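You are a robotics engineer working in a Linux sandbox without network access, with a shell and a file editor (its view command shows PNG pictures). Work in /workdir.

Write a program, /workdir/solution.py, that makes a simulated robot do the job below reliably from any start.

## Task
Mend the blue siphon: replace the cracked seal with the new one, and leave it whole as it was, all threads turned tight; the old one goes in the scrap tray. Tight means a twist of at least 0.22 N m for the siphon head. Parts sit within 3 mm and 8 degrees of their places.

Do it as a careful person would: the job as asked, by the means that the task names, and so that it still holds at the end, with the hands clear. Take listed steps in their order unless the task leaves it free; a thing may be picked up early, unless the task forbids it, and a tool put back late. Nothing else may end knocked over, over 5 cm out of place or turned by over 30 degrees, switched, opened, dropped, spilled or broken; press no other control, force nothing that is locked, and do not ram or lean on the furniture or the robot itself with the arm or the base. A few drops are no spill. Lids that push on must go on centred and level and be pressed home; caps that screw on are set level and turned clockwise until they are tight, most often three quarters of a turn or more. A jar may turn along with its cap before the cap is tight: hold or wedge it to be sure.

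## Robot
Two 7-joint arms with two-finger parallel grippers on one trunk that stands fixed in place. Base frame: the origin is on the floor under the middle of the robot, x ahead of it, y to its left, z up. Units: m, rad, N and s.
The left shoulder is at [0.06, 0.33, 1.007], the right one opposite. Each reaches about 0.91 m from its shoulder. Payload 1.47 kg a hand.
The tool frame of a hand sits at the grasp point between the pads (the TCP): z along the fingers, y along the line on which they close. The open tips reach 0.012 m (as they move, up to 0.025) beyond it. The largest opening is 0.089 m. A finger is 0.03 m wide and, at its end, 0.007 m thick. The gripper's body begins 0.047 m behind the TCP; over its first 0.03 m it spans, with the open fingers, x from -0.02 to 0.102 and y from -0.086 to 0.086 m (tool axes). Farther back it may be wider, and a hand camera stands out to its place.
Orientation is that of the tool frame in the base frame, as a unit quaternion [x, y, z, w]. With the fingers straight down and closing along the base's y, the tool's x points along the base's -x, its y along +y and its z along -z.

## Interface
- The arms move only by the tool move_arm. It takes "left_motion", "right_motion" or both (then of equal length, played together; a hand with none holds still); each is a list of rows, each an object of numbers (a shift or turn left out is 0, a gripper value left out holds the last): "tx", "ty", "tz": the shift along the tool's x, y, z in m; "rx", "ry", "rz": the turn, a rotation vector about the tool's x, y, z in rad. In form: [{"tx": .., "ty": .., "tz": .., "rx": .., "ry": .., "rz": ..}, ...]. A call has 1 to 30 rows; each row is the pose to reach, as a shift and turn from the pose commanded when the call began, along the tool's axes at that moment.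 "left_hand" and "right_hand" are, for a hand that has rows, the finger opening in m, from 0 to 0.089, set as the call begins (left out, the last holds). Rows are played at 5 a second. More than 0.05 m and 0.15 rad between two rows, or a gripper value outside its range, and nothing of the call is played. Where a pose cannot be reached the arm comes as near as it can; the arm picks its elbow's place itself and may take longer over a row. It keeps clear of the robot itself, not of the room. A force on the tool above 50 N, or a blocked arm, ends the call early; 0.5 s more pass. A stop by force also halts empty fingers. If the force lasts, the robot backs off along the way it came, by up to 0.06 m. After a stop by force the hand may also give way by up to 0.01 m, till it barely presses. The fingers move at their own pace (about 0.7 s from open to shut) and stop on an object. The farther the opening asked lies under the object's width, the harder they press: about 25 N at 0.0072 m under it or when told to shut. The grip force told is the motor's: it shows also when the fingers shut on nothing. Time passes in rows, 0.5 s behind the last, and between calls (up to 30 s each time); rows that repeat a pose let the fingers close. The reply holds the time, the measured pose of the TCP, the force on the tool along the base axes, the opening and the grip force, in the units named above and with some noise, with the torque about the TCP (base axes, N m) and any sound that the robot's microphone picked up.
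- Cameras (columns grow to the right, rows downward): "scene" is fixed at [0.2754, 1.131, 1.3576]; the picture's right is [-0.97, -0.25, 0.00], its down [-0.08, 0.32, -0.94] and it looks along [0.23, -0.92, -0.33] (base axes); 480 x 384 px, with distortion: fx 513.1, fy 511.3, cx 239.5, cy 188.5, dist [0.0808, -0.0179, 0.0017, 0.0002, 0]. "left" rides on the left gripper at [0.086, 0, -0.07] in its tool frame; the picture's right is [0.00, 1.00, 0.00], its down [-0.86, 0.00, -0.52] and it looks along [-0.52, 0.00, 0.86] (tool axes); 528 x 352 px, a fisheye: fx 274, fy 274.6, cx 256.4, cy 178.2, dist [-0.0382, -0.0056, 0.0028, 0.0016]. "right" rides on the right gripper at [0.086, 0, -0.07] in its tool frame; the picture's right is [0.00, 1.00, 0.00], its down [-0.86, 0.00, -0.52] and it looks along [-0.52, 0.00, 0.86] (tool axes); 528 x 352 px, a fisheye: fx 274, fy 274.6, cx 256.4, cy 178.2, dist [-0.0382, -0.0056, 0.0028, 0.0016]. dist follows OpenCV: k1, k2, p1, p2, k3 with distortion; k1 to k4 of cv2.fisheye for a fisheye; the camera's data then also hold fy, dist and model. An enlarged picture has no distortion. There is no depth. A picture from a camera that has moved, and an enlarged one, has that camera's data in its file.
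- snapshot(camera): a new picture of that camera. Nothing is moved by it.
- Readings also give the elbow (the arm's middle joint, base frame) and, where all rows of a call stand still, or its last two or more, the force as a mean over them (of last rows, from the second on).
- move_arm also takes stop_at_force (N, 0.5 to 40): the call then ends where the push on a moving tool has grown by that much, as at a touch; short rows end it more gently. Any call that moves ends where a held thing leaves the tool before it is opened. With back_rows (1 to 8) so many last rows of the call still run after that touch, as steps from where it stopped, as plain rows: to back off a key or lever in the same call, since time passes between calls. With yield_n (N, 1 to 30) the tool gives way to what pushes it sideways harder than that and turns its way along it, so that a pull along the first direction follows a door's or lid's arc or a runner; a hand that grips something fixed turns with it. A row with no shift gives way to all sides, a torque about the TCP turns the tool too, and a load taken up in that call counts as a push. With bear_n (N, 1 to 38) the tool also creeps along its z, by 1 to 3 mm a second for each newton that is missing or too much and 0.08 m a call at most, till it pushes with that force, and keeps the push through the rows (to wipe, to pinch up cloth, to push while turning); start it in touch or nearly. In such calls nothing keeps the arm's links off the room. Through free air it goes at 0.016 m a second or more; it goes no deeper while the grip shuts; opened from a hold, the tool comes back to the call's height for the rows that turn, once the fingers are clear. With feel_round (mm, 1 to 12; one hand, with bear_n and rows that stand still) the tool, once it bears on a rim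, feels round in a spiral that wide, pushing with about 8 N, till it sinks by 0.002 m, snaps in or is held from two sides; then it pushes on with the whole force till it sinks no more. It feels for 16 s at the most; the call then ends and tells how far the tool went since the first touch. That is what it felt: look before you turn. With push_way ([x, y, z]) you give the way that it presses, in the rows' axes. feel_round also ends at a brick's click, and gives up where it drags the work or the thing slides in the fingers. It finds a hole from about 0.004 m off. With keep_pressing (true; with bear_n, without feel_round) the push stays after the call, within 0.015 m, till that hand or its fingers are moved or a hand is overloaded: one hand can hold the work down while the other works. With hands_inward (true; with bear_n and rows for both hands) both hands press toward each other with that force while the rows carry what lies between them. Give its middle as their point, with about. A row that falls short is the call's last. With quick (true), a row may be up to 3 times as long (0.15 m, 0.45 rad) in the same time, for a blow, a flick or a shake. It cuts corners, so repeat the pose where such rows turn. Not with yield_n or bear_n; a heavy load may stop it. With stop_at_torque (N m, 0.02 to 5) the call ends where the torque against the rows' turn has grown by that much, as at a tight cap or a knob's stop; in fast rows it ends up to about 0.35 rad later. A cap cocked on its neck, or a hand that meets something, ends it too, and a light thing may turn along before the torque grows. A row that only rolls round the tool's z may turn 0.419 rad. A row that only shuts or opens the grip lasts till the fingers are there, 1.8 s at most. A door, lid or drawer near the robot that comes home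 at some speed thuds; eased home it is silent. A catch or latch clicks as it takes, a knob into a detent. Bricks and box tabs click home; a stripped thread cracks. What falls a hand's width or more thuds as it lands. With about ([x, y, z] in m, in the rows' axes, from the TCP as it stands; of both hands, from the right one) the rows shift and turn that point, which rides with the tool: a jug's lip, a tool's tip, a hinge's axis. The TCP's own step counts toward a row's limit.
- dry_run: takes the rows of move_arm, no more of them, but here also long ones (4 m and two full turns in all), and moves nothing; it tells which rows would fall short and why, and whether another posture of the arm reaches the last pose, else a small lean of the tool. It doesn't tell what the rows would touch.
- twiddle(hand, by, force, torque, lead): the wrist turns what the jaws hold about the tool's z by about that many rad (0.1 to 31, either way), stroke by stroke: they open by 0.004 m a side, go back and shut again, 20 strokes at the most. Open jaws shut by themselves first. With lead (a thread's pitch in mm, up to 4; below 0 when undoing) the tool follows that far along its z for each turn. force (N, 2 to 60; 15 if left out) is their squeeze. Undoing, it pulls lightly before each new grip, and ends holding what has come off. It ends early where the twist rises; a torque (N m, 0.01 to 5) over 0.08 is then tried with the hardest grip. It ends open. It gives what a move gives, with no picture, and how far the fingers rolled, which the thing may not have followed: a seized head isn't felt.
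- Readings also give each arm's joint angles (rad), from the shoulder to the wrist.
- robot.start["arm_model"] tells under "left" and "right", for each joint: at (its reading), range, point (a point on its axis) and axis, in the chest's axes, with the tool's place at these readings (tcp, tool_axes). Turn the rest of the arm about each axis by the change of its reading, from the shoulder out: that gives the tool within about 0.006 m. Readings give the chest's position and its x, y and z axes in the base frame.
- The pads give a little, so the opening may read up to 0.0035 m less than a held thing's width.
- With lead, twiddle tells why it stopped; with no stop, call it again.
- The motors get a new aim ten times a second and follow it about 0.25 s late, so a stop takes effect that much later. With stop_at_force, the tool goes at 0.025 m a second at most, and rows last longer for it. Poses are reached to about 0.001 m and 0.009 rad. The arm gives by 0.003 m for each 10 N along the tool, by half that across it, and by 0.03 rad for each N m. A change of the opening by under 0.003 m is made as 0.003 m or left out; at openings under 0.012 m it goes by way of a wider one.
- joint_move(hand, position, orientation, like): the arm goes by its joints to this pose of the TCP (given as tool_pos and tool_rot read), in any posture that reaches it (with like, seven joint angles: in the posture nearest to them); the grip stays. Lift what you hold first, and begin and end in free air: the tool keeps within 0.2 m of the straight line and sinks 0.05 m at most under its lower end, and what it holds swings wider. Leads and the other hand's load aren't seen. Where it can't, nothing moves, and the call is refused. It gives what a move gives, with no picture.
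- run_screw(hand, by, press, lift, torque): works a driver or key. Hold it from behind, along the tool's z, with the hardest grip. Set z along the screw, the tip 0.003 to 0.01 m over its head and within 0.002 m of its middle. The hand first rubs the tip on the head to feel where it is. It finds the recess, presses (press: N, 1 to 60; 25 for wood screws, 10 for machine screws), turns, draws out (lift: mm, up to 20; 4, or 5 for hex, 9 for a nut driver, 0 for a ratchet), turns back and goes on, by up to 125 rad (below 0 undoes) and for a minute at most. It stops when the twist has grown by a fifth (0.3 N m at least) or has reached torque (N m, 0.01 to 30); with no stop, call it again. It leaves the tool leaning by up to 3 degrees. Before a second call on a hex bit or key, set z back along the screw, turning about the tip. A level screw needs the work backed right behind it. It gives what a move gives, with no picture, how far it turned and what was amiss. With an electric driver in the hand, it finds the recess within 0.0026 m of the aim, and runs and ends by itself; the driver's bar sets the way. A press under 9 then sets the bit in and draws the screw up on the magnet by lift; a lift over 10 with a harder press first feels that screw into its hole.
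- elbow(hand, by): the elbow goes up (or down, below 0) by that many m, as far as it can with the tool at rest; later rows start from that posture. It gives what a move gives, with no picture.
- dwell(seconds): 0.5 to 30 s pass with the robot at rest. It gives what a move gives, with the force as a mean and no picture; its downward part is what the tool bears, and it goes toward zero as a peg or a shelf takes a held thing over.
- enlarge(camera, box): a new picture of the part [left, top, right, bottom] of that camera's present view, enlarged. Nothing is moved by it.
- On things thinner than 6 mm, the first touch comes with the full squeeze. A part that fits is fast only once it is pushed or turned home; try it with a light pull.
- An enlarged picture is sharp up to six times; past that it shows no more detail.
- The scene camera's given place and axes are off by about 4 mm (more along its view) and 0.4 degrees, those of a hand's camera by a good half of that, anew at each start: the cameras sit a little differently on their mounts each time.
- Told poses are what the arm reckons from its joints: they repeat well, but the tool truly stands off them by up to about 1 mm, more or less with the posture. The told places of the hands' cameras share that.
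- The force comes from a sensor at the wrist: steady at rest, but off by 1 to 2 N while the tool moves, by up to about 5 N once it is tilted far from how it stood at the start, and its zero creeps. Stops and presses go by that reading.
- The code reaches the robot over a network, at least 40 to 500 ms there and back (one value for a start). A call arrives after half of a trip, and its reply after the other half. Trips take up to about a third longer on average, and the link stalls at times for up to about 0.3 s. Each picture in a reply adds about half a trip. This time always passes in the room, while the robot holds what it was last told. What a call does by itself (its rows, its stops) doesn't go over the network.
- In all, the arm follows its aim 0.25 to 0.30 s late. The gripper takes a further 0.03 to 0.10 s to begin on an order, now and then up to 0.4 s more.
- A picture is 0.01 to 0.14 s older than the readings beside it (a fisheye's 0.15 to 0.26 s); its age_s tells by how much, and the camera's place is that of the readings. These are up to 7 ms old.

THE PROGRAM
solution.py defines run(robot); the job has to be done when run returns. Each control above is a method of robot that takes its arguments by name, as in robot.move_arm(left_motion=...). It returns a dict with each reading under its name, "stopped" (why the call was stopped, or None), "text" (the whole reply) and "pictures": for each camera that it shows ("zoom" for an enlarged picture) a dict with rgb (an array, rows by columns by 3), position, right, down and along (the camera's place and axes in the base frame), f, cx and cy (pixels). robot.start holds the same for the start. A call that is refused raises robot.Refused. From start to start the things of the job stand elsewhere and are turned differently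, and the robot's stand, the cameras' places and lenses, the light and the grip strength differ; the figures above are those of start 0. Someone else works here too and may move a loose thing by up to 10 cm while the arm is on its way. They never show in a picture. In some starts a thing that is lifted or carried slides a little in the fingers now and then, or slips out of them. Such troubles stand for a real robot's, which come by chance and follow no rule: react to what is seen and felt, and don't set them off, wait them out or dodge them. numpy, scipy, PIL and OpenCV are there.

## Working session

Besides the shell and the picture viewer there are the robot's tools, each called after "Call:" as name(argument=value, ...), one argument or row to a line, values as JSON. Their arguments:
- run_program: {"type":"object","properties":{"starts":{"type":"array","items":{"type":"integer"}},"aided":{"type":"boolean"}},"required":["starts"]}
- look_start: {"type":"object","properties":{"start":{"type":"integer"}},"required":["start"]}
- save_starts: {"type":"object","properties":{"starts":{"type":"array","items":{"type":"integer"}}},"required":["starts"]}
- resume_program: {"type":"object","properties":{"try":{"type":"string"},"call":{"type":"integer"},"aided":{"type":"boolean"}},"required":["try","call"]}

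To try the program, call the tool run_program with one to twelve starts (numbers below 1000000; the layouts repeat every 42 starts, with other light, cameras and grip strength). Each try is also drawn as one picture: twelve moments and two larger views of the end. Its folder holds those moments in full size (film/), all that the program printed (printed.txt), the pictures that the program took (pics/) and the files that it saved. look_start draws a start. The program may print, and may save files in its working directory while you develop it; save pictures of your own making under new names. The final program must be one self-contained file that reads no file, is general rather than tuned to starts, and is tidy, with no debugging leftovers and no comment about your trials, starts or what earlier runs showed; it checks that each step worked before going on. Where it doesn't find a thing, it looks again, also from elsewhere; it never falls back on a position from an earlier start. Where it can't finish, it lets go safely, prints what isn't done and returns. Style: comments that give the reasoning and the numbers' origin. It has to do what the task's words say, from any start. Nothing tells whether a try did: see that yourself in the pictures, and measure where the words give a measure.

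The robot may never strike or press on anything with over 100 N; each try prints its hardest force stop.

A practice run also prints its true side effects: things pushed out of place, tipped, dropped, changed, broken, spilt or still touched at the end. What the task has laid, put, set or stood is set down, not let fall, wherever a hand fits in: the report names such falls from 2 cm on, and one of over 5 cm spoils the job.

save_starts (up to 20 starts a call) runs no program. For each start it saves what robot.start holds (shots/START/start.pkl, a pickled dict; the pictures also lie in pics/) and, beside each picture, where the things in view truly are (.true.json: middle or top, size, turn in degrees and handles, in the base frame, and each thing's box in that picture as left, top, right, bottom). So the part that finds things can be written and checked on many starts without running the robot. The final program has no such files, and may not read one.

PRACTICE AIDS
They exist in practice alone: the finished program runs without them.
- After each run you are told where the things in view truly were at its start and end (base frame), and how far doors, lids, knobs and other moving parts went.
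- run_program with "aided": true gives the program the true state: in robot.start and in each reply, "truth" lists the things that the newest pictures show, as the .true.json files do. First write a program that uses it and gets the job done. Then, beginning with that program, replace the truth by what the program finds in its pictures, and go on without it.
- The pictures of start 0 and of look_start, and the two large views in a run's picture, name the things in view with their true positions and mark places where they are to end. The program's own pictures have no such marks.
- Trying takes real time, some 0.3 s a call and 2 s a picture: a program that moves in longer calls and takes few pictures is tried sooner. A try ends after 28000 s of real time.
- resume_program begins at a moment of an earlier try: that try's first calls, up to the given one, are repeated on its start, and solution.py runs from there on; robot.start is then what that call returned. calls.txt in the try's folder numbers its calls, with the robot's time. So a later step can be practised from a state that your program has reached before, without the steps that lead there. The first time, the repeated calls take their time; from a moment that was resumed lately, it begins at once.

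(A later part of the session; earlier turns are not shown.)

```bash
cd /workdir; cut -c1-220 runs/069_start171/log.txt | tail -50; echo; tail -45 runs/069_start171/moves.txt | cut -c1-330
```

```text
  File "solution.py", line 1466, in move
    if self.take(arm, part, pose):
       ~~~~~~~~~^^^^^^^^^^^^^^^^^
  File "solution.py", line 1783, in g
    res = f(self, *a, **k)
  File "solution.py", line 1275, in take
    self.lift(arm, part)
    ~~~~~~~~~^^^^^^^^^^^
  File "solution.py", line 1290, in lift
    arm.go(raised(start, 0.012), step=0.003, free=False)
    ~~~~~~^^^^^^^^^^^^^^^^^^^^^^^^^^^^^^^^^^^^^^^^^^^^^^
  File "solution.py", line 710, in go
    stopped = self.play(poses[first:first + size], opening if first == 0 else None, **options)
  File "solution.py", line 698, in play
    raise Dropped(f"the {self.load.name} has slipped out of the fingers")
<run_path>.Dropped: the cracked seal has slipped out of the fingers

During handling of the above exception, another exception occurred:

Traceback (most recent call last):
  File "solution.py", line 1829, in mend
    try: _mend(self)
         ~~~~~^^^^^^
  File "solution.py", line 1688, in mend
    self.recover()
    ~~~~~~~~~~~~^^
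  File "solution.py", line 1783, in g
    res = f(self, *a, **k)
  File "solution.py", line 1305, in recover
    self.check(arm, part)
    ~~~~~~~~~~^^^^^^^^^^^
  File "solution.py", line 1448, in check
    lie = self.find(arm, part, yaw)
  File "solution.py", line 1129, in find
    lie = self.measure(arm, thing, guess, yaw)
  File "solution.py", line 1072, in measure
    view, lie = self.look(arm, thing, guess, poses[0])
                ~~~~~~~~~^^^^^^^^^^^^^^^^^^^^^^^^^^^^^
  File "solution.py", line 1766, in look
    view, lie = _look(self, arm, thing, guess, pose); r = self.robot
                ~~~~~^^^^^^^^^^^^^^^^^^^^^^^^^^^^^^^
  File "solution.py", line 1044, in look
    self.travel(arm, pose)
    ~~~~~~~~~~~^^^^^^^^^^^
  File "solution.py", line 985, in travel
    raise Unfinished(f"the {arm.side} arm was stopped on its way: {stopped}")
<run_path>.Unfinished: the left arm was stopped on its way: the arm fell short

248 calls 248
252 untwist left [ 0.6 -0.8 -0.5  2.1 -0.4  1.8  2.4] -> [-0.3 -0.7  0.   2.2  0.   1.7  1.9] [ 0.4  0.9 -0.4]

160 t317.3 l n4 [0.5259, -0.0047, 0.944] yaw -55.8 tilt -0.2 F[-1.3, -0.9, 3.2] T[-0.12, -0.15, 0.01] w0.0308 5.1 q[-0.038, 0.489, 0.822, 1.625, -0.38, 1.192, 3.035] el[0.2298, 0.298, 1.2492]  []
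161 t318.5 l n5 [0.5253, -0.0038, 0.9446] yaw -55.7 tilt -0.1 F[-1.2, 0.3, 0.3] T[-0.05, -0.16, 0.0] w0.0284 0.0 q[-0.04, 0.485, 0.82, 1.627, -0.377, 1.194, 3.033] el[0.23, 0.2982, 1.25] stopped in row 1 (left hand): the held thing left the tool; the commanded pose is now the measured one [('heard', 'thud')]
162 t320.4 l n6 [0.525, -0.0036, 0.995] yaw -55.8 tilt -0.2 F[-1.0, 0.3, 0.3] T[-0.05, -0.15, -0.01] w0.0284 0.0 q[-0.024, 0.445, 0.824, 1.524, -0.333, 1.314, 3.004] el[0.2188, 0.2951, 1.256]  []
163 t322.1 l n4 [0.525, -0.0034, 0.9948] yaw -55.7 tilt -0.1 F[-1.2, 0.4, 0.3] T[-0.06, -0.16, -0.01] w0.0524 0.2 q[-0.024, 0.445, 0.824, 1.524, -0.335, 1.316, 3.004] el[0.2188, 0.2951, 1.256]  []
164 t323.3 l n2 [0.556, -0.049, 0.993] yaw -55.8 tilt 0.1 F[-1.1, 0.2, 0.2] T[-0.04, -0.16, 0.0] w0.0524 0.1 q[0.185, 0.658, 0.747, 1.199, -0.433, 1.44, 3.046] el[0.26, 0.2561, 1.215]  []
167 t328.7 l n12 [0.4801, -0.0347, 0.9938] yaw -145.7 tilt 0.2 F[-1.1, 0.2, 0.3] T[-0.04, -0.14, 0.0] w0.0524 0.1 q[-0.192, 0.541, 1.178, 1.59, -0.511, 1.354, 1.646] el[0.2339, 0.3141, 1.2481]  []
170 t332.7 l n5 [0.5201, -0.0201, 1.1592] yaw -105.3 tilt -0.2 F[-1.6, 0.2, 0.5] T[-0.04, -0.21, 0.0] w0.0524 0.0 q[0.3, 0.658, 0.869, 0.681, -0.525, 1.944, 2.147] el[0.2449, 0.231, 1.218]  []
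173 t338.6 l n9 [0.5568, -0.1217, 0.994] yaw -175.6 tilt 0.2 F[-1.1, 0.4, 0.4] T[-0.07, -0.16, -0.01] w0.0524 0.2 q[0.415, 0.977, 0.942, 0.703, -0.745, 1.682, 1.045] el[0.281, 0.186, 1.145]  []
176 t343.6 l n10 [0.5985, -0.0647, 0.9941] yaw 104.0 tilt -0.1 F[-1.1, 0.3, 0.5] T[-0.05, -0.15, 0.0] w0.0524 0.1 q[0.258, 1.005, 1.091, 0.733, -0.853, 1.712, -0.426] el[0.3001, 0.2191, 1.1441]  []
179 t348.9 l n12 [0.5735, -0.0989, 0.9937] yaw -161.7 tilt -0.1 F[-1.1, 0.4, 0.2] T[-0.07, -0.15, 0.0] w0.0524 0.1 q[0.358, 0.951, 0.911, 0.745, -0.7, 1.658, 1.246] el[0.286, 0.2008, 1.151]  []
180 t351.8 l n11 [0.5507, -0.1295, 0.9941] yaw -75.5 tilt -0.1 F[-0.9, 0.4, 0.6] T[-0.06, -0.14, 0.01] w0.0524 0.0 q[0.483, 0.93, 0.742, 0.705, -0.576, 1.642, 2.761] el[0.2721, 0.1791, 1.151]  []
183 t357.1 l n12 [0.4841, -0.09, 0.9936] yaw -165.7 tilt 0.1 F[-1.4, 0.3, -0.1] T[-0.05, -0.21, -0.01] w0.0524 0.1 q[0.026, 0.724, 1.166, 1.358, -0.661, 1.477, 1.4] el[0.2679, 0.2759, 1.213]  []
186 t362.8 l n14 [0.6226, -0.0197, 0.9942] yaw -56.1 tilt -0.1 F[-1.3, -0.1, 0.2] T[0.02, -0.17, -0.01] w0.0524 0.1 q[0.243, 0.85, 0.703, 0.845, -0.504, 1.58, 2.913] el[0.291, 0.238, 1.17]  []
189 t368.3 l n12 [0.5463, -0.0059, 0.9942] yaw -145.8 tilt -0.1 F[-0.9, 0.4, 0.4] T[-0.06, -0.13, 0.0] w0.0524 0.1 q[-0.164, 0.684, 1.143, 1.395, -0.616, 1.447, 1.559] el[0.267, 0.3162, 1.2201]  []
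192 t373.8 l n12 [0.5157, 0.0106, 1.1588] yaw 124.5 tilt -0.1 F[-0.9, 0.6, 0.5] T[-0.1, -0.14, 0.0] w0.0524 0.1 q[-0.023, 0.707, 1.384, 0.895, -0.759, 1.965, -0.012] el[0.2589, 0.283, 1.223]  []
195 t381.3 l n18 [0.5941, -0.0692, 0.9936] yaw -95.7 tilt 0.2 F[-0.8, 0.4, 0.2] T[-0.07, -0.12, 0.0] w0.0524 0.1 q[0.311, 0.923, 0.853, 0.771, -0.649, 1.641, 2.337] el[0.2899, 0.2142, 1.1559]  []
198 t386.7 l n12 [0.5434, -0.0085, 0.9941] yaw 174.0 tilt 0.3 F[-1.0, 0.3, 0.0] T[-0.03, -0.12, 0.0] w0.0524 0.1 q[-0.216, 0.78, 1.297, 1.395, -0.749, 1.504, 0.932] el[0.282, 0.3269, 1.2051]  []
201 t392.1 l n13 [0.6203, -0.0434, 0.9944] yaw -85.4 tilt -0.1 F[-1.1, 0.1, 0.3] T[-0.03, -0.16, 0.01] w0.0524 0.1 q[0.321, 0.96, 0.791, 0.661, -0.623, 1.67, 2.428] el[0.2962, 0.212, 1.1451]  []
204 t397.6 l n12 [0.5618, 0.0085, 0.9946] yaw -175.8 tilt 0.1 F[-0.7, 0.2, 0.4] T[-0.04, -0.11, 0.0] w0.0524 0.1 q[-0.218, 0.771, 1.248, 1.36, -0.726, 1.504, 1.047] el[0.282, 0.328, 1.2049]  []
207 t402.3 l n5 [0.5091, -0.161, 0.9945] yaw -135.5 tilt -0.3 F[-1.0, 0.2, 0.1] T[-0.04, -0.14, 0.01] w0.0524 0.1 q[0.452, 0.946, 0.972, 0.791, -0.735, 1.656, 1.861] el[0.2701, 0.1788, 1.1538]  []
210 t408.3 l n12 [0.509, -0.084, 0.994] yaw 134.4 tilt 0.1 F[-1.0, 0.3, 0.1] T[-0.04, -0.14, 0.0] w0.0524 0.2 q[0.003, 0.866, 1.302, 1.26, -0.826, 1.574, 0.37] el[0.2919, 0.278, 1.1859]  []
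213 t413.4 l n11 [0.5216, -0.0504, 0.9907] yaw -140.6 tilt -0.0 F[-1.0, 0.2, 0.3] T[-0.03, -0.16, -0.01] w0.0524 0.0 q[-0.038, 0.7, 1.107, 1.356, -0.618, 1.456, 1.724] el[0.2679, 0.291, 1.216]  []
214 t416.3 l n11 [0.5351, -0.0176, 0.9875] yaw -55.5 tilt 0.0 F[-1.1, 0.2, 0.2] T[-0.05, -0.15, 0.0] w0.0524 0.0 q[-0.002, 0.539, 0.86, 1.44, -0.408, 1.349, 3.049] el[0.24, 0.29, 1.2411]  []
217 t421.6 l n5 [0.6455, -0.0519, 0.8743] yaw -55.8 tilt -0.1 F[-1.0, 0.2, 0.2] T[-0.04, -0.14, 0.0] w0.0524 0.1 q[0.3, 1.068, 0.684, 0.81, -0.593, 1.412, 2.95] el[0.3139, 0.2169, 1.113]  []
218 t422.7 l n2 [0.6453, -0.0546, 0.8278] yaw -55.9 tilt -0.3 F[0.5, -2.8, 3.8] T[0.07, -0.15, -0.06] w0.0528 0.1 q[0.284, 1.098, 0.66, 0.899, -0.6, 1.295, 2.969] el[0.3202, 0.2211, 1.1039]  []
221 t427.6 l n4 [0.6189, -0.0597, 0.8192] yaw -85.9 tilt 0.4 F[-0.9, 0.4, 0.3] T[-0.07, -0.13, -0.01] w0.0524 0.1 q[0.209, 1.056, 0.761, 1.07, -0.689, 1.255, 2.548] el[0.3199, 0.2369, 1.1179]  []
224 t431.3 l n2 [0.6524, -0.067, 0.8207] yaw -75.5 tilt 0.2 F[-0.9, 0.3, 0.3] T[-0.04, -0.15, 0.0] w0.0524 0.1 q[0.358, 1.213, 0.689, 0.689, -0.653, 1.382, 2.606] el[0.319, 0.1978, 1.0719]  []
227 t435.0 l n4 [0.6248, -0.0677, 0.823] yaw -105.7 tilt -0.0 F[-0.6, 0.2, 0.5] T[-0.04, -0.09, -0.01] w0.0524 0.1 q[0.239, 1.084, 0.761, 0.998, -0.691, 1.278, 2.187] el[0.3201, 0.229, 1.1099]  []
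230 t438.7 l n4 [0.6059, -0.1263, 0.8264] yaw -135.7 tilt -0.2 F[-0.7, 0.3, 0.7] T[-0.05, -0.1, -0.02] w0.0524 0.0 q[0.426, 1.23, 0.817, 0.691, -0.766, 1.421, 1.688] el[0.3071, 0.1757, 1.0709]  []
233 t444.0 l n12 [0.6061, -0.049, 0.8276] yaw 134.4 tilt 0.1 F[-1.0, 0.5, 0.5] T[-0.08, -0.15, 0.0] w0.0524 0.1 q[0.03, 1.117, 1.066, 1.19, -0.946, 1.326, 0.225] el[0.3329, 0.2762, 1.113]  []
236 t447.3 l n3 [0.6072, -0.0482, 0.9364] yaw 134.4 tilt 0.1 F[-0.7, 0.5, 0.0] T[-0.07, -0.09, 0.01] w0.0524 0.1 q[0.098, 0.995, 1.084, 1.009, -0.838, 1.527, 0.147] el[0.3132, 0.2589, 1.146]  []
237 t448.9 l n4 [0.5157, 0.0103, 0.9884] yaw 124.5 tilt 0.0 F[-0.8, 0.3, 0.3] T[-0.05, -0.11, -0.01] w0.0524 0.1 q[-0.379, 0.74, 1.405, 1.576, -0.73, 1.454, 0.101] el[0.269, 0.3579, 1.217]  []
240 t455.1 l n12 [0.5977, 0.0168, 0.9445] yaw -141.6 tilt 0.0 F[-1.2, 0.4, 0.6] T[-0.07, -0.17, 0.0] w0.0524 0.0 q[-0.089, 0.747, 0.948, 1.332, -0.6, 1.358, 1.52] el[0.2849, 0.3068, 1.2011]  []
241 t458.0 l n11 [0.671, 0.0227, 0.9039] yaw -55.7 tilt -0.0 F[-1.0, 0.2, 0.6] T[-0.03, -0.15, 0.0] w0.0524 0.0 q[0.169, 0.946, 0.623, 0.925, -0.499, 1.396, 2.831] el[0.314, 0.255, 1.144]  []
242 t459.8 l n2 [0.6781, 0.0252, 0.8382] yaw -54.9 tilt -1.2 F[1.6, 2.7, 17.8] T[0.03, -0.55, 0.07] w0.0495 2.2 q[0.148, 0.977, 0.576, 1.066, -0.515, 1.199, 2.866] el[0.3201, 0.262, 1.135]  []
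243 t461.0 l n8 [0.651, 0.0351, 0.905] yaw -55.7 tilt 0.4 F[-0.9, 0.5, 0.2] T[-0.07, -0.13, 0.0] w0.0519 0.0 q[0.093, 0.845, 0.644, 1.115, -0.466, 1.335, 2.848] el[0.303, 0.2759, 1.17] stopped in row 3 (left hand): the held thing left the tool; the commanded pose is now the measured one []
244 t464.1 l n12 [0.5798, 0.0216, 1.0225] yaw -149.6 tilt 0.4 F[-1.1, 0.2, 0.5] T[-0.04, -0.13, -0.01] w0.0519 0.2 q[-0.105, 0.66, 1.018, 1.246, -0.557, 1.513, 1.367] el[0.2651, 0.3071, 1.2209]  []
245 t467.1 l n11 [0.5158, 0.0106, 1.1297] yaw 124.3 tilt 0.1 F[-0.9, 0.2, 0.7] T[-0.04, -0.13, 0.01] w0.0519 0.1 q[-0.15, 0.641, 1.342, 1.107, -0.648, 1.806, -0.012] el[0.2499, 0.307, 1.2351]  []
247 t472.7 l n12 [0.5966, 0.0171, 0.968] yaw -141.5 tilt -0.1 F[-1.3, 0.1, 0.4] T[-0.02, -0.18, -0.02] w0.0519 0.0 q[0.661, 0.541, -0.192, 1.307, 0.105, 1.302, 1.141] el[0.2201, 0.2179, 1.231]  []
248 t476.2 l n11 [0.6748, 0.0191, 0.8452] yaw -55.4 tilt -1.3 F[-6.0, 1.1, 26.8] T[0.04, -0.15, -0.06] w0.0539 11.5 q[0.695, 0.929, -0.405, 1.072, 0.344, 1.175, 2.489] el[0.2759, 0.1771, 1.1441]  []
249 t479.4 l n4 [0.6753, 0.0193, 0.8452] yaw -55.3 tilt -1.3 F[-1.0, 0.1, 0.6] T[-0.03, -0.14, -0.01] w0.0759 0.0 q[0.691, 0.93, -0.401, 1.066, 0.344, 1.18, 2.491] el[0.2761, 0.178, 1.144]  []
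250 t484.1 l n16 [0.3169, 0.4022, 1.1404] yaw -55.4 tilt 1.4 F[-1.1, 0.2, 0.8] T[-0.04, -0.16, -0.01] w0.0759 0.0 q[0.628, -0.794, -0.48, 2.079, -0.347, 1.815, 2.377] el[-0.0679, 0.4531, 1.246]  []
251 t485.8 l n1 [0.3167, 0.4033, 1.1303] yaw -55.3 tilt 0.0 F[-1.1, -0.1, 0.7] T[0.0, -0.15, 0.0] w0.0759 0.1 q[0.613, -0.834, -0.48, 2.135, -0.358, 1.77, 2.379] el[-0.0781, 0.4572, 1.2378]  []
253 t488.6 l n1 [0.3091, 0.3998, 1.1506] yaw -55.0 tilt -0.2 F[-1.2, 0.0, 0.5] T[-0.01, -0.18, 0.0] w0.0759 0.1 q[-0.293, -0.684, 0.01, 2.098, 0.007, 1.724, 1.899] el[-0.0781, 0.2879, 1.267]  []
254 t490.5 r n4 [0.3112, -0.401, 1.1505] yaw 55.3 tilt -0.2 F[-1.2, -0.9, 0.7] T[0.14, -0.2, 0.0] w0.0757 0.1 q[0.23, -0.717, -0.284, 2.084, -0.183, 1.752, 2.157] el[-0.0871, -0.38, 1.2609]  []
```

View /workdir/runs/069_start171/film.png

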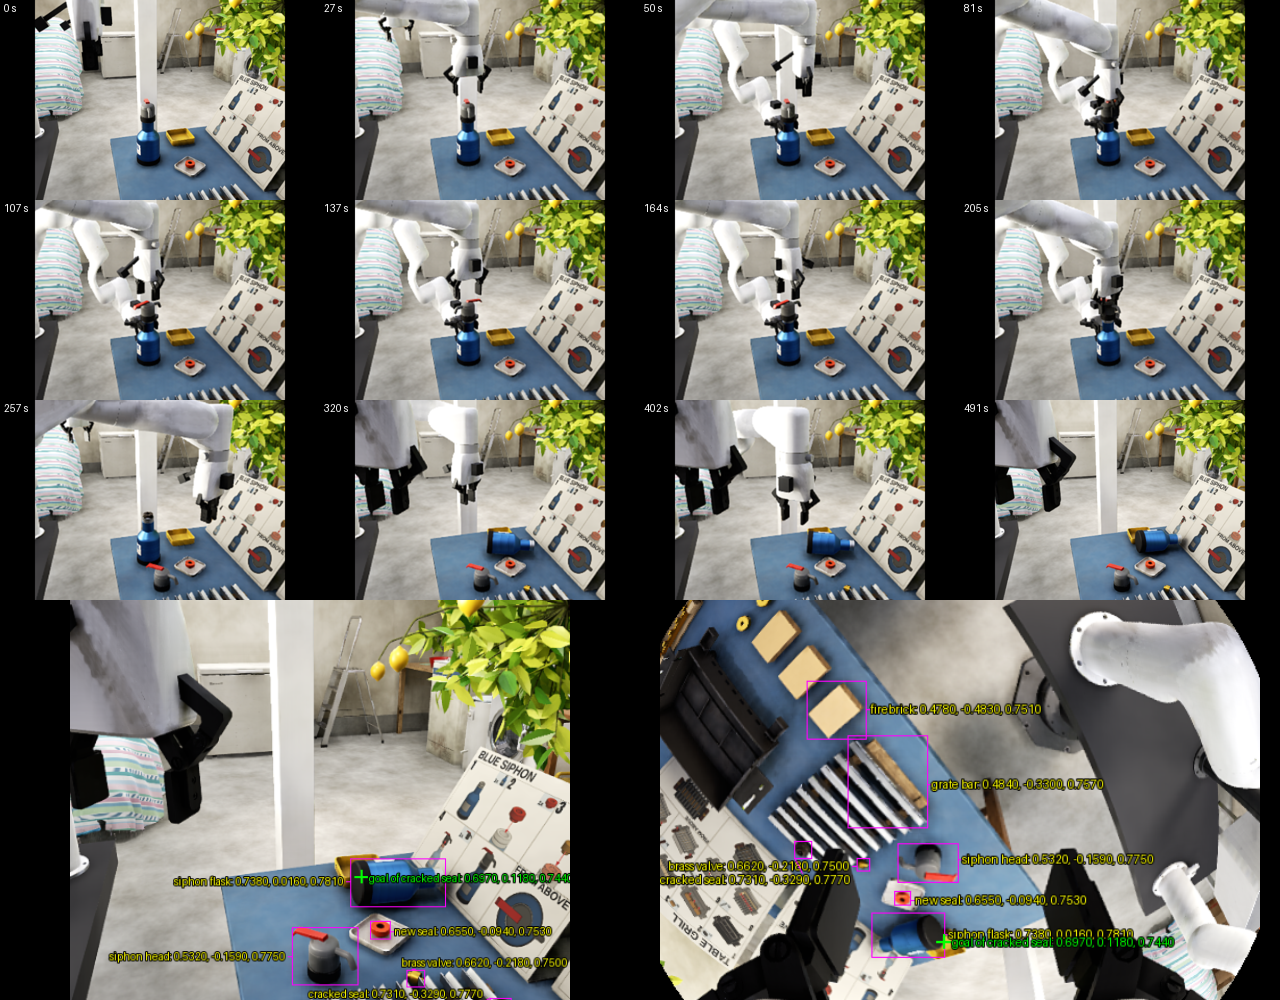

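```bash
cd /workdir; cut -c1-220 runs/069_start171/log.txt | awk '$1>=118 && $1<=170' | head -40; echo; awk '$1>=135 && $1<=162' runs/069_start171/moves.txt | cut -c1-400; ls runs/069_start171/pics | head -80 | tr '\n' ' '
```

```text
119 look r valve yaw -55 [526.2  -5.1 937.8] y -0.0 lean 0 q [0.8] dguess [0.2 0.3 2.3]
127 take right valve  -> True
132 lower right  -> 0.10
137 look r valve yaw -58 [ 656.1 -204.3  752.8] y -2.9 lean 0 q [1.0] dguess [ 0.  -0.2  0.3]
137 move valve table -> None
137 choose_hand cracked seal tray -> ('left', 304, 0)
143 look l cracked seal yaw 304 [526.   -5.3 922. ] y -0.0 lean 0 q [0.89] dguess [-0.6  0.2  2. ]
147 look l cracked seal yaw 124 [525.3  -4.3 921.5] y -0.0 lean 0 q [0.98] dguess [-0.9  1.3  1.5]
151 look l cracked seal yaw 304 [526.1  -4.9 921.9] y -0.0 lean 0 q [0.9] dguess [-0.2  0.7  1.9]
151 calibrate left cracked seal   -> [array([ 0.4, -0.2,  1.7]), array([-2.2,  0.1,  4.7])]
154 look l cracked seal yaw 304 [525.7  -4.6 920.2] y -0.0 lean 0 q [0.92] dguess [-0.6  1.   0.2]
161   ! left stopped in row 1 (left hand): the held thing left the tool; the commanded pose is now the measured one [('heard', 'thud')]
166 look l cracked seal NONE None
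169 look l cracked seal NONE None

135 t270.4 r n2 [0.6853, -0.2511, 0.8224] yaw -58.2 tilt -0.1 F[-0.9, -0.7, 0.9] T[0.1, -0.14, -0.01] w0.0348 0.1 q[0.422, 0.738, -0.4, 1.463, 0.311, 1.007, -2.178] el[0.281, -0.2531, 1.1909]  []
138 t276.3 r n16 [0.4917, -0.328, 0.9916] yaw 174.8 tilt 0.1 F[-0.8, -0.1, 0.8] T[0.04, -0.13, 0.0] w0.0348 0.0 q[0.902, -0.218, -0.834, 2.122, -0.175, 1.171, 0.239] el[0.0719, -0.3768, 1.3011]  []
139 t280.1 r n15 [0.3116, -0.4015, 1.1506] yaw 55.0 tilt -0.2 F[-0.4, -0.3, 0.9] T[0.05, -0.08, 0.0] w0.0348 0.0 q[0.237, -0.721, -0.288, 2.084, -0.187, 1.752, 2.164] el[-0.088, -0.3809, 1.2601]  []
140 t281.8 l n4 [0.3102, 0.399, 1.1506] yaw -55.0 tilt 0.3 F[-1.2, 0.5, 0.5] T[-0.07, -0.17, -0.01] w0.0524 0.1 q[-0.464, -0.684, 0.113, 2.093, 0.068, 1.73, 1.817] el[-0.067, 0.26, 1.267]  []
141 t286.1 l n14 [0.5575, -0.0507, 0.9932] yaw -55.8 tilt 0.5 F[-1.0, 0.4, 0.5] T[-0.08, -0.14, -0.01] w0.0524 0.1 q[0.176, 0.688, 0.785, 1.168, -0.468, 1.468, 3.058] el[0.265, 0.2561, 1.21]  []
144 t291.9 l n12 [0.5242, -0.0046, 0.9929] yaw -149.6 tilt -0.1 F[-0.8, 0.2, 0.4] T[-0.04, -0.11, 0.0] w0.0524 0.1 q[-0.209, 0.607, 1.148, 1.501, -0.555, 1.398, 1.499] el[0.251, 0.322, 1.235]  []
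145 t294.9 l n11 [0.4952, 0.0398, 0.9928] yaw 124.2 tilt 0.4 F[-0.8, 0.5, 0.6] T[-0.08, -0.12, 0.01] w0.0524 0.1 q[-0.576, 0.735, 1.56, 1.728, -0.74, 1.442, 0.119] el[0.2539, 0.3931, 1.2239]  []
148 t299.9 l n12 [0.5278, -0.0078, 0.9941] yaw -141.8 tilt -0.2 F[-1.0, 0.6, 0.3] T[-0.09, -0.15, 0.01] w0.0524 0.0 q[-0.173, 0.606, 1.108, 1.471, -0.539, 1.401, 1.621] el[0.2511, 0.3163, 1.2352]  []
149 t302.8 l n11 [0.5569, -0.0513, 0.9937] yaw -55.5 tilt 0.1 F[-0.8, 0.7, 0.3] T[-0.11, -0.12, 0.0] w0.0524 0.1 q[0.188, 0.675, 0.757, 1.175, -0.443, 1.456, 3.054] el[0.262, 0.2549, 1.212]  []
152 t305.6 l n1 [0.5568, -0.0513, 0.9936] yaw -55.7 tilt 0.1 F[-1.1, 0.6, 0.3] T[-0.08, -0.15, -0.01] w0.0524 0.0 q[0.187, 0.675, 0.759, 1.178, -0.445, 1.454, 3.051] el[0.262, 0.2549, 1.212]  []
155 t309.4 l n2 [0.5254, -0.0059, 0.9846] yaw -55.8 tilt -0.1 F[-1.2, 0.5, 0.6] T[-0.08, -0.17, -0.01] w0.0524 0.0 q[-0.012, 0.454, 0.81, 1.538, -0.339, 1.292, 3.009] el[0.2222, 0.2938, 1.2541]  []
158 t312.9 l n5 [0.5263, -0.0048, 0.9632] yaw -55.7 tilt -0.1 F[-1.1, 0.3, 0.4] T[-0.06, -0.15, -0.01] w0.0524 0.2 q[-0.04, 0.478, 0.834, 1.583, -0.37, 1.244, 3.028] el[0.2281, 0.298, 1.2509]  []
159 t314.7 l n5 [0.5258, -0.005, 0.9435] yaw -55.8 tilt -0.1 F[-1.1, 0.4, 0.6] T[-0.07, -0.15, 0.0] w0.0524 0.1 q[-0.035, 0.49, 0.82, 1.623, -0.38, 1.194, 3.037] el[0.2311, 0.2981, 1.2489]  []
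160 t317.3 l n4 [0.5259, -0.0047, 0.944] yaw -55.8 tilt -0.2 F[-1.3, -0.9, 3.2] T[-0.12, -0.15, 0.01] w0.0308 5.1 q[-0.038, 0.489, 0.822, 1.625, -0.38, 1.192, 3.035] el[0.2298, 0.298, 1.2492]  []
161 t318.5 l n5 [0.5253, -0.0038, 0.9446] yaw -55.7 tilt -0.1 F[-1.2, 0.3, 0.3] T[-0.05, -0.16, 0.0] w0.0284 0.0 q[-0.04, 0.485, 0.82, 1.627, -0.377, 1.194, 3.033] el[0.23, 0.2982, 1.25] stopped in row 1 (left hand): the held thing left the tool; the commanded pose is now the measured one [('heard', 'thud')]
162 t320.4 l n6 [0.525, -0.0036, 0.995] yaw -55.8 tilt -0.2 F[-1.0, 0.3, 0.3] T[-0.05, -0.15, -0.01] w0.0284 0.0 q[-0.024, 0.445, 0.824, 1.524, -0.333, 1.314, 3.004] el[0.2188, 0.2951, 1.256]  []
000_left.json 000_left.png 000_right.json 000_right.png 000_scene.json 000_scene.png 008_zoom.json 008_zoom.png 013_zoom.json 013_zoom.png 018_zoom.json 018_zoom.png 022_zoom.json 022_zoom.png 028_zoom.json 028_zoom.png 036_zoom.json 036_zoom.png 052_zoom.json 052_zoom.png 068_zoom.json 068_zoom.png 083_zoom.json 083_zoom.png 098_zoom.json 098_zoom.png 112_zoom.json 112_zoom.png 144_zoom.json 144_zoom.png 149_zoom.json 149_zoom.png 152_zoom.json 152_zoom.png 169_zoom.json 169_zoom.png 176_zoom.json 176_zoom.png 180_zoom.json 180_zoom.png 185_zoom.json 185_zoom.png 188_zoom.json 188_zoom.png 191_zoom.json 191_zoom.png 201_zoom.json 201_zoom.png 204_zoom.json 204_zoom.png 207_zoom.json 207_zoom.png 211_zoom.json 211_zoom.png 214_zoom.json 214_zoom.png 218_zoom.json 218_zoom.png 222_zoom.json 222_zoom.png 225_zoom.json 225_zoom.png 228_zoom.json 228_zoom.png 231_zoom.json 231_zoom.png 235_zoom.json 235_zoom.png 238_zoom.json 238_zoom.png 241_zoom.json 241_zoom.png 244_zoom.json 244_zoom.png 248_zoom.json 248_zoom.png 251_zoom.json 251_zoom.png 255_zoom.json 255_zoom.png 
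```

```bash
cd /workdir; cut -c1-220 runs/069_start173/log.txt | grep -v '^ ' | awk '$1>=225' | head -90
```

```text
225 look l scrap tray yaw 70 [658.6  34.  754. ] y 65.3 lean 0 q [0.69] dguess [-5.4 -6.   0. ]
228 look l scrap tray yaw 70 [658.4  33.7 754. ] y 65.3 lean 0 q [0.69] dguess [-0.2 -0.3  0. ]
233 lower left  -> -0.00
238 look l scrap tray yaw 74 [658.9  33.6 754. ] y 65.3 lean 0 q [0.66] dguess [ 0.4 -0.   0. ]
241 look l cracked seal yaw 74 [659.4  32.8 753.5] y 4.1 lean 0 q [0.98] dguess [ 0.3 -0.7  0.5]
241 move cracked seal tray -> None
241 choose_hand new seal flask -> ('right', -310, 0)
247 look r new seal yaw -310 [ 662.8 -110.5  749.5] y 26.9 lean 0 q [1.0] dguess [ 2.8  5.5 -3.5]
251 look r new seal yaw -130 [ 660.2 -114.9  749.5] y 26.9 lean 0 q [1.0] dguess [-2.  -3.7 -3.5]
255 look r new seal yaw -310 [ 662.5 -110.3  749.4] y 26.9 lean 0 q [1.0] dguess [ 0.3  0.9 -3.6]
255 calibrate right new seal   -> [array([-3.3,  0.5,  1.9]), array([ 2.5, -0.6, -3.5])]
258 look r new seal yaw -310 [ 661.4 -112.6  753. ] y 26.9 lean 0 q [1.0] dguess [-0.8 -1.4 -0. ]
266 take right new seal  -> True
266 seating_yaw right  -> -285
270 look r flask yaw -285 [515.5  62.8 829. ] y -0.0 lean 0 q [1.0] dguess [0.1 0.3 0. ]
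270 seating_yaw right  -> -285
275 lower right  -> 0.20
275   tap 0.20
280 look r new seal yaw -286 [515.7  62.8 920.4] y 51.4 lean 0 q [0.95] dguess [ 0.5 -0.9  0.4]
280 move new seal flask -> None
280 choose_hand valve table -> ('left', 232, -25)
286 look l valve yaw 292 [574.   66.  751.5] y 90.8 lean 113 q [0.0] dguess [-0.2 -0.5  6.4]
293 take left valve  -> False
293 move valve flask -> None
293 choose_hand valve table -> ('left', 71, 35)
299 look l valve NONE None
302 scan left valve    -> [array([575. ,  66.6, 740. ]), array([642. ,  89.5, 744. ]), array([607. ,  14.6, 740. ])]
305 look l valve NONE None
310 look l valve NONE None
315 look l valve NONE None
318 look l valve NONE None
321 look l valve NONE None
324 look l valve NONE None
328 scan left valve    -> [array([575. ,  64.6, 740. ]), array([605. ,   8.6, 740. ]), array([682. , -25.5, 740. ])]
333 look l valve NONE None
338 look l valve NONE None
343 look l valve NONE None
346 look l valve NONE None
349 look l valve NONE None
352 look l valve NONE None
355 scan left valve    -> [array([633.2,  86.5, 744. ]), array([676.1, -23.3, 740. ]), array([711.1,  53.6, 740. ])]
358 look l valve NONE None
361 look l valve NONE None
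364 look l valve NONE None
367 look l valve NONE None
370 look l valve NONE None
373 look l valve NONE None
376 scan left valve    -> []
379 scan left valve    -> []
382 scan left valve    -> []
385 scan left valve    -> [array([604.9,  10.2, 740. ])]
389 look l valve NONE None
392 look l valve NONE None
395 scan left valve    -> [array([679. , -18.7, 740. ]), array([603.1,  17.2, 740. ])]
398 look l valve NONE None
401 look l valve NONE None
406 look l valve NONE None
411 look l valve NONE None
411 Traceback (most recent call last):
<run_path>.Unfinished: the valve is nowhere to be seen
411 calls 411
```

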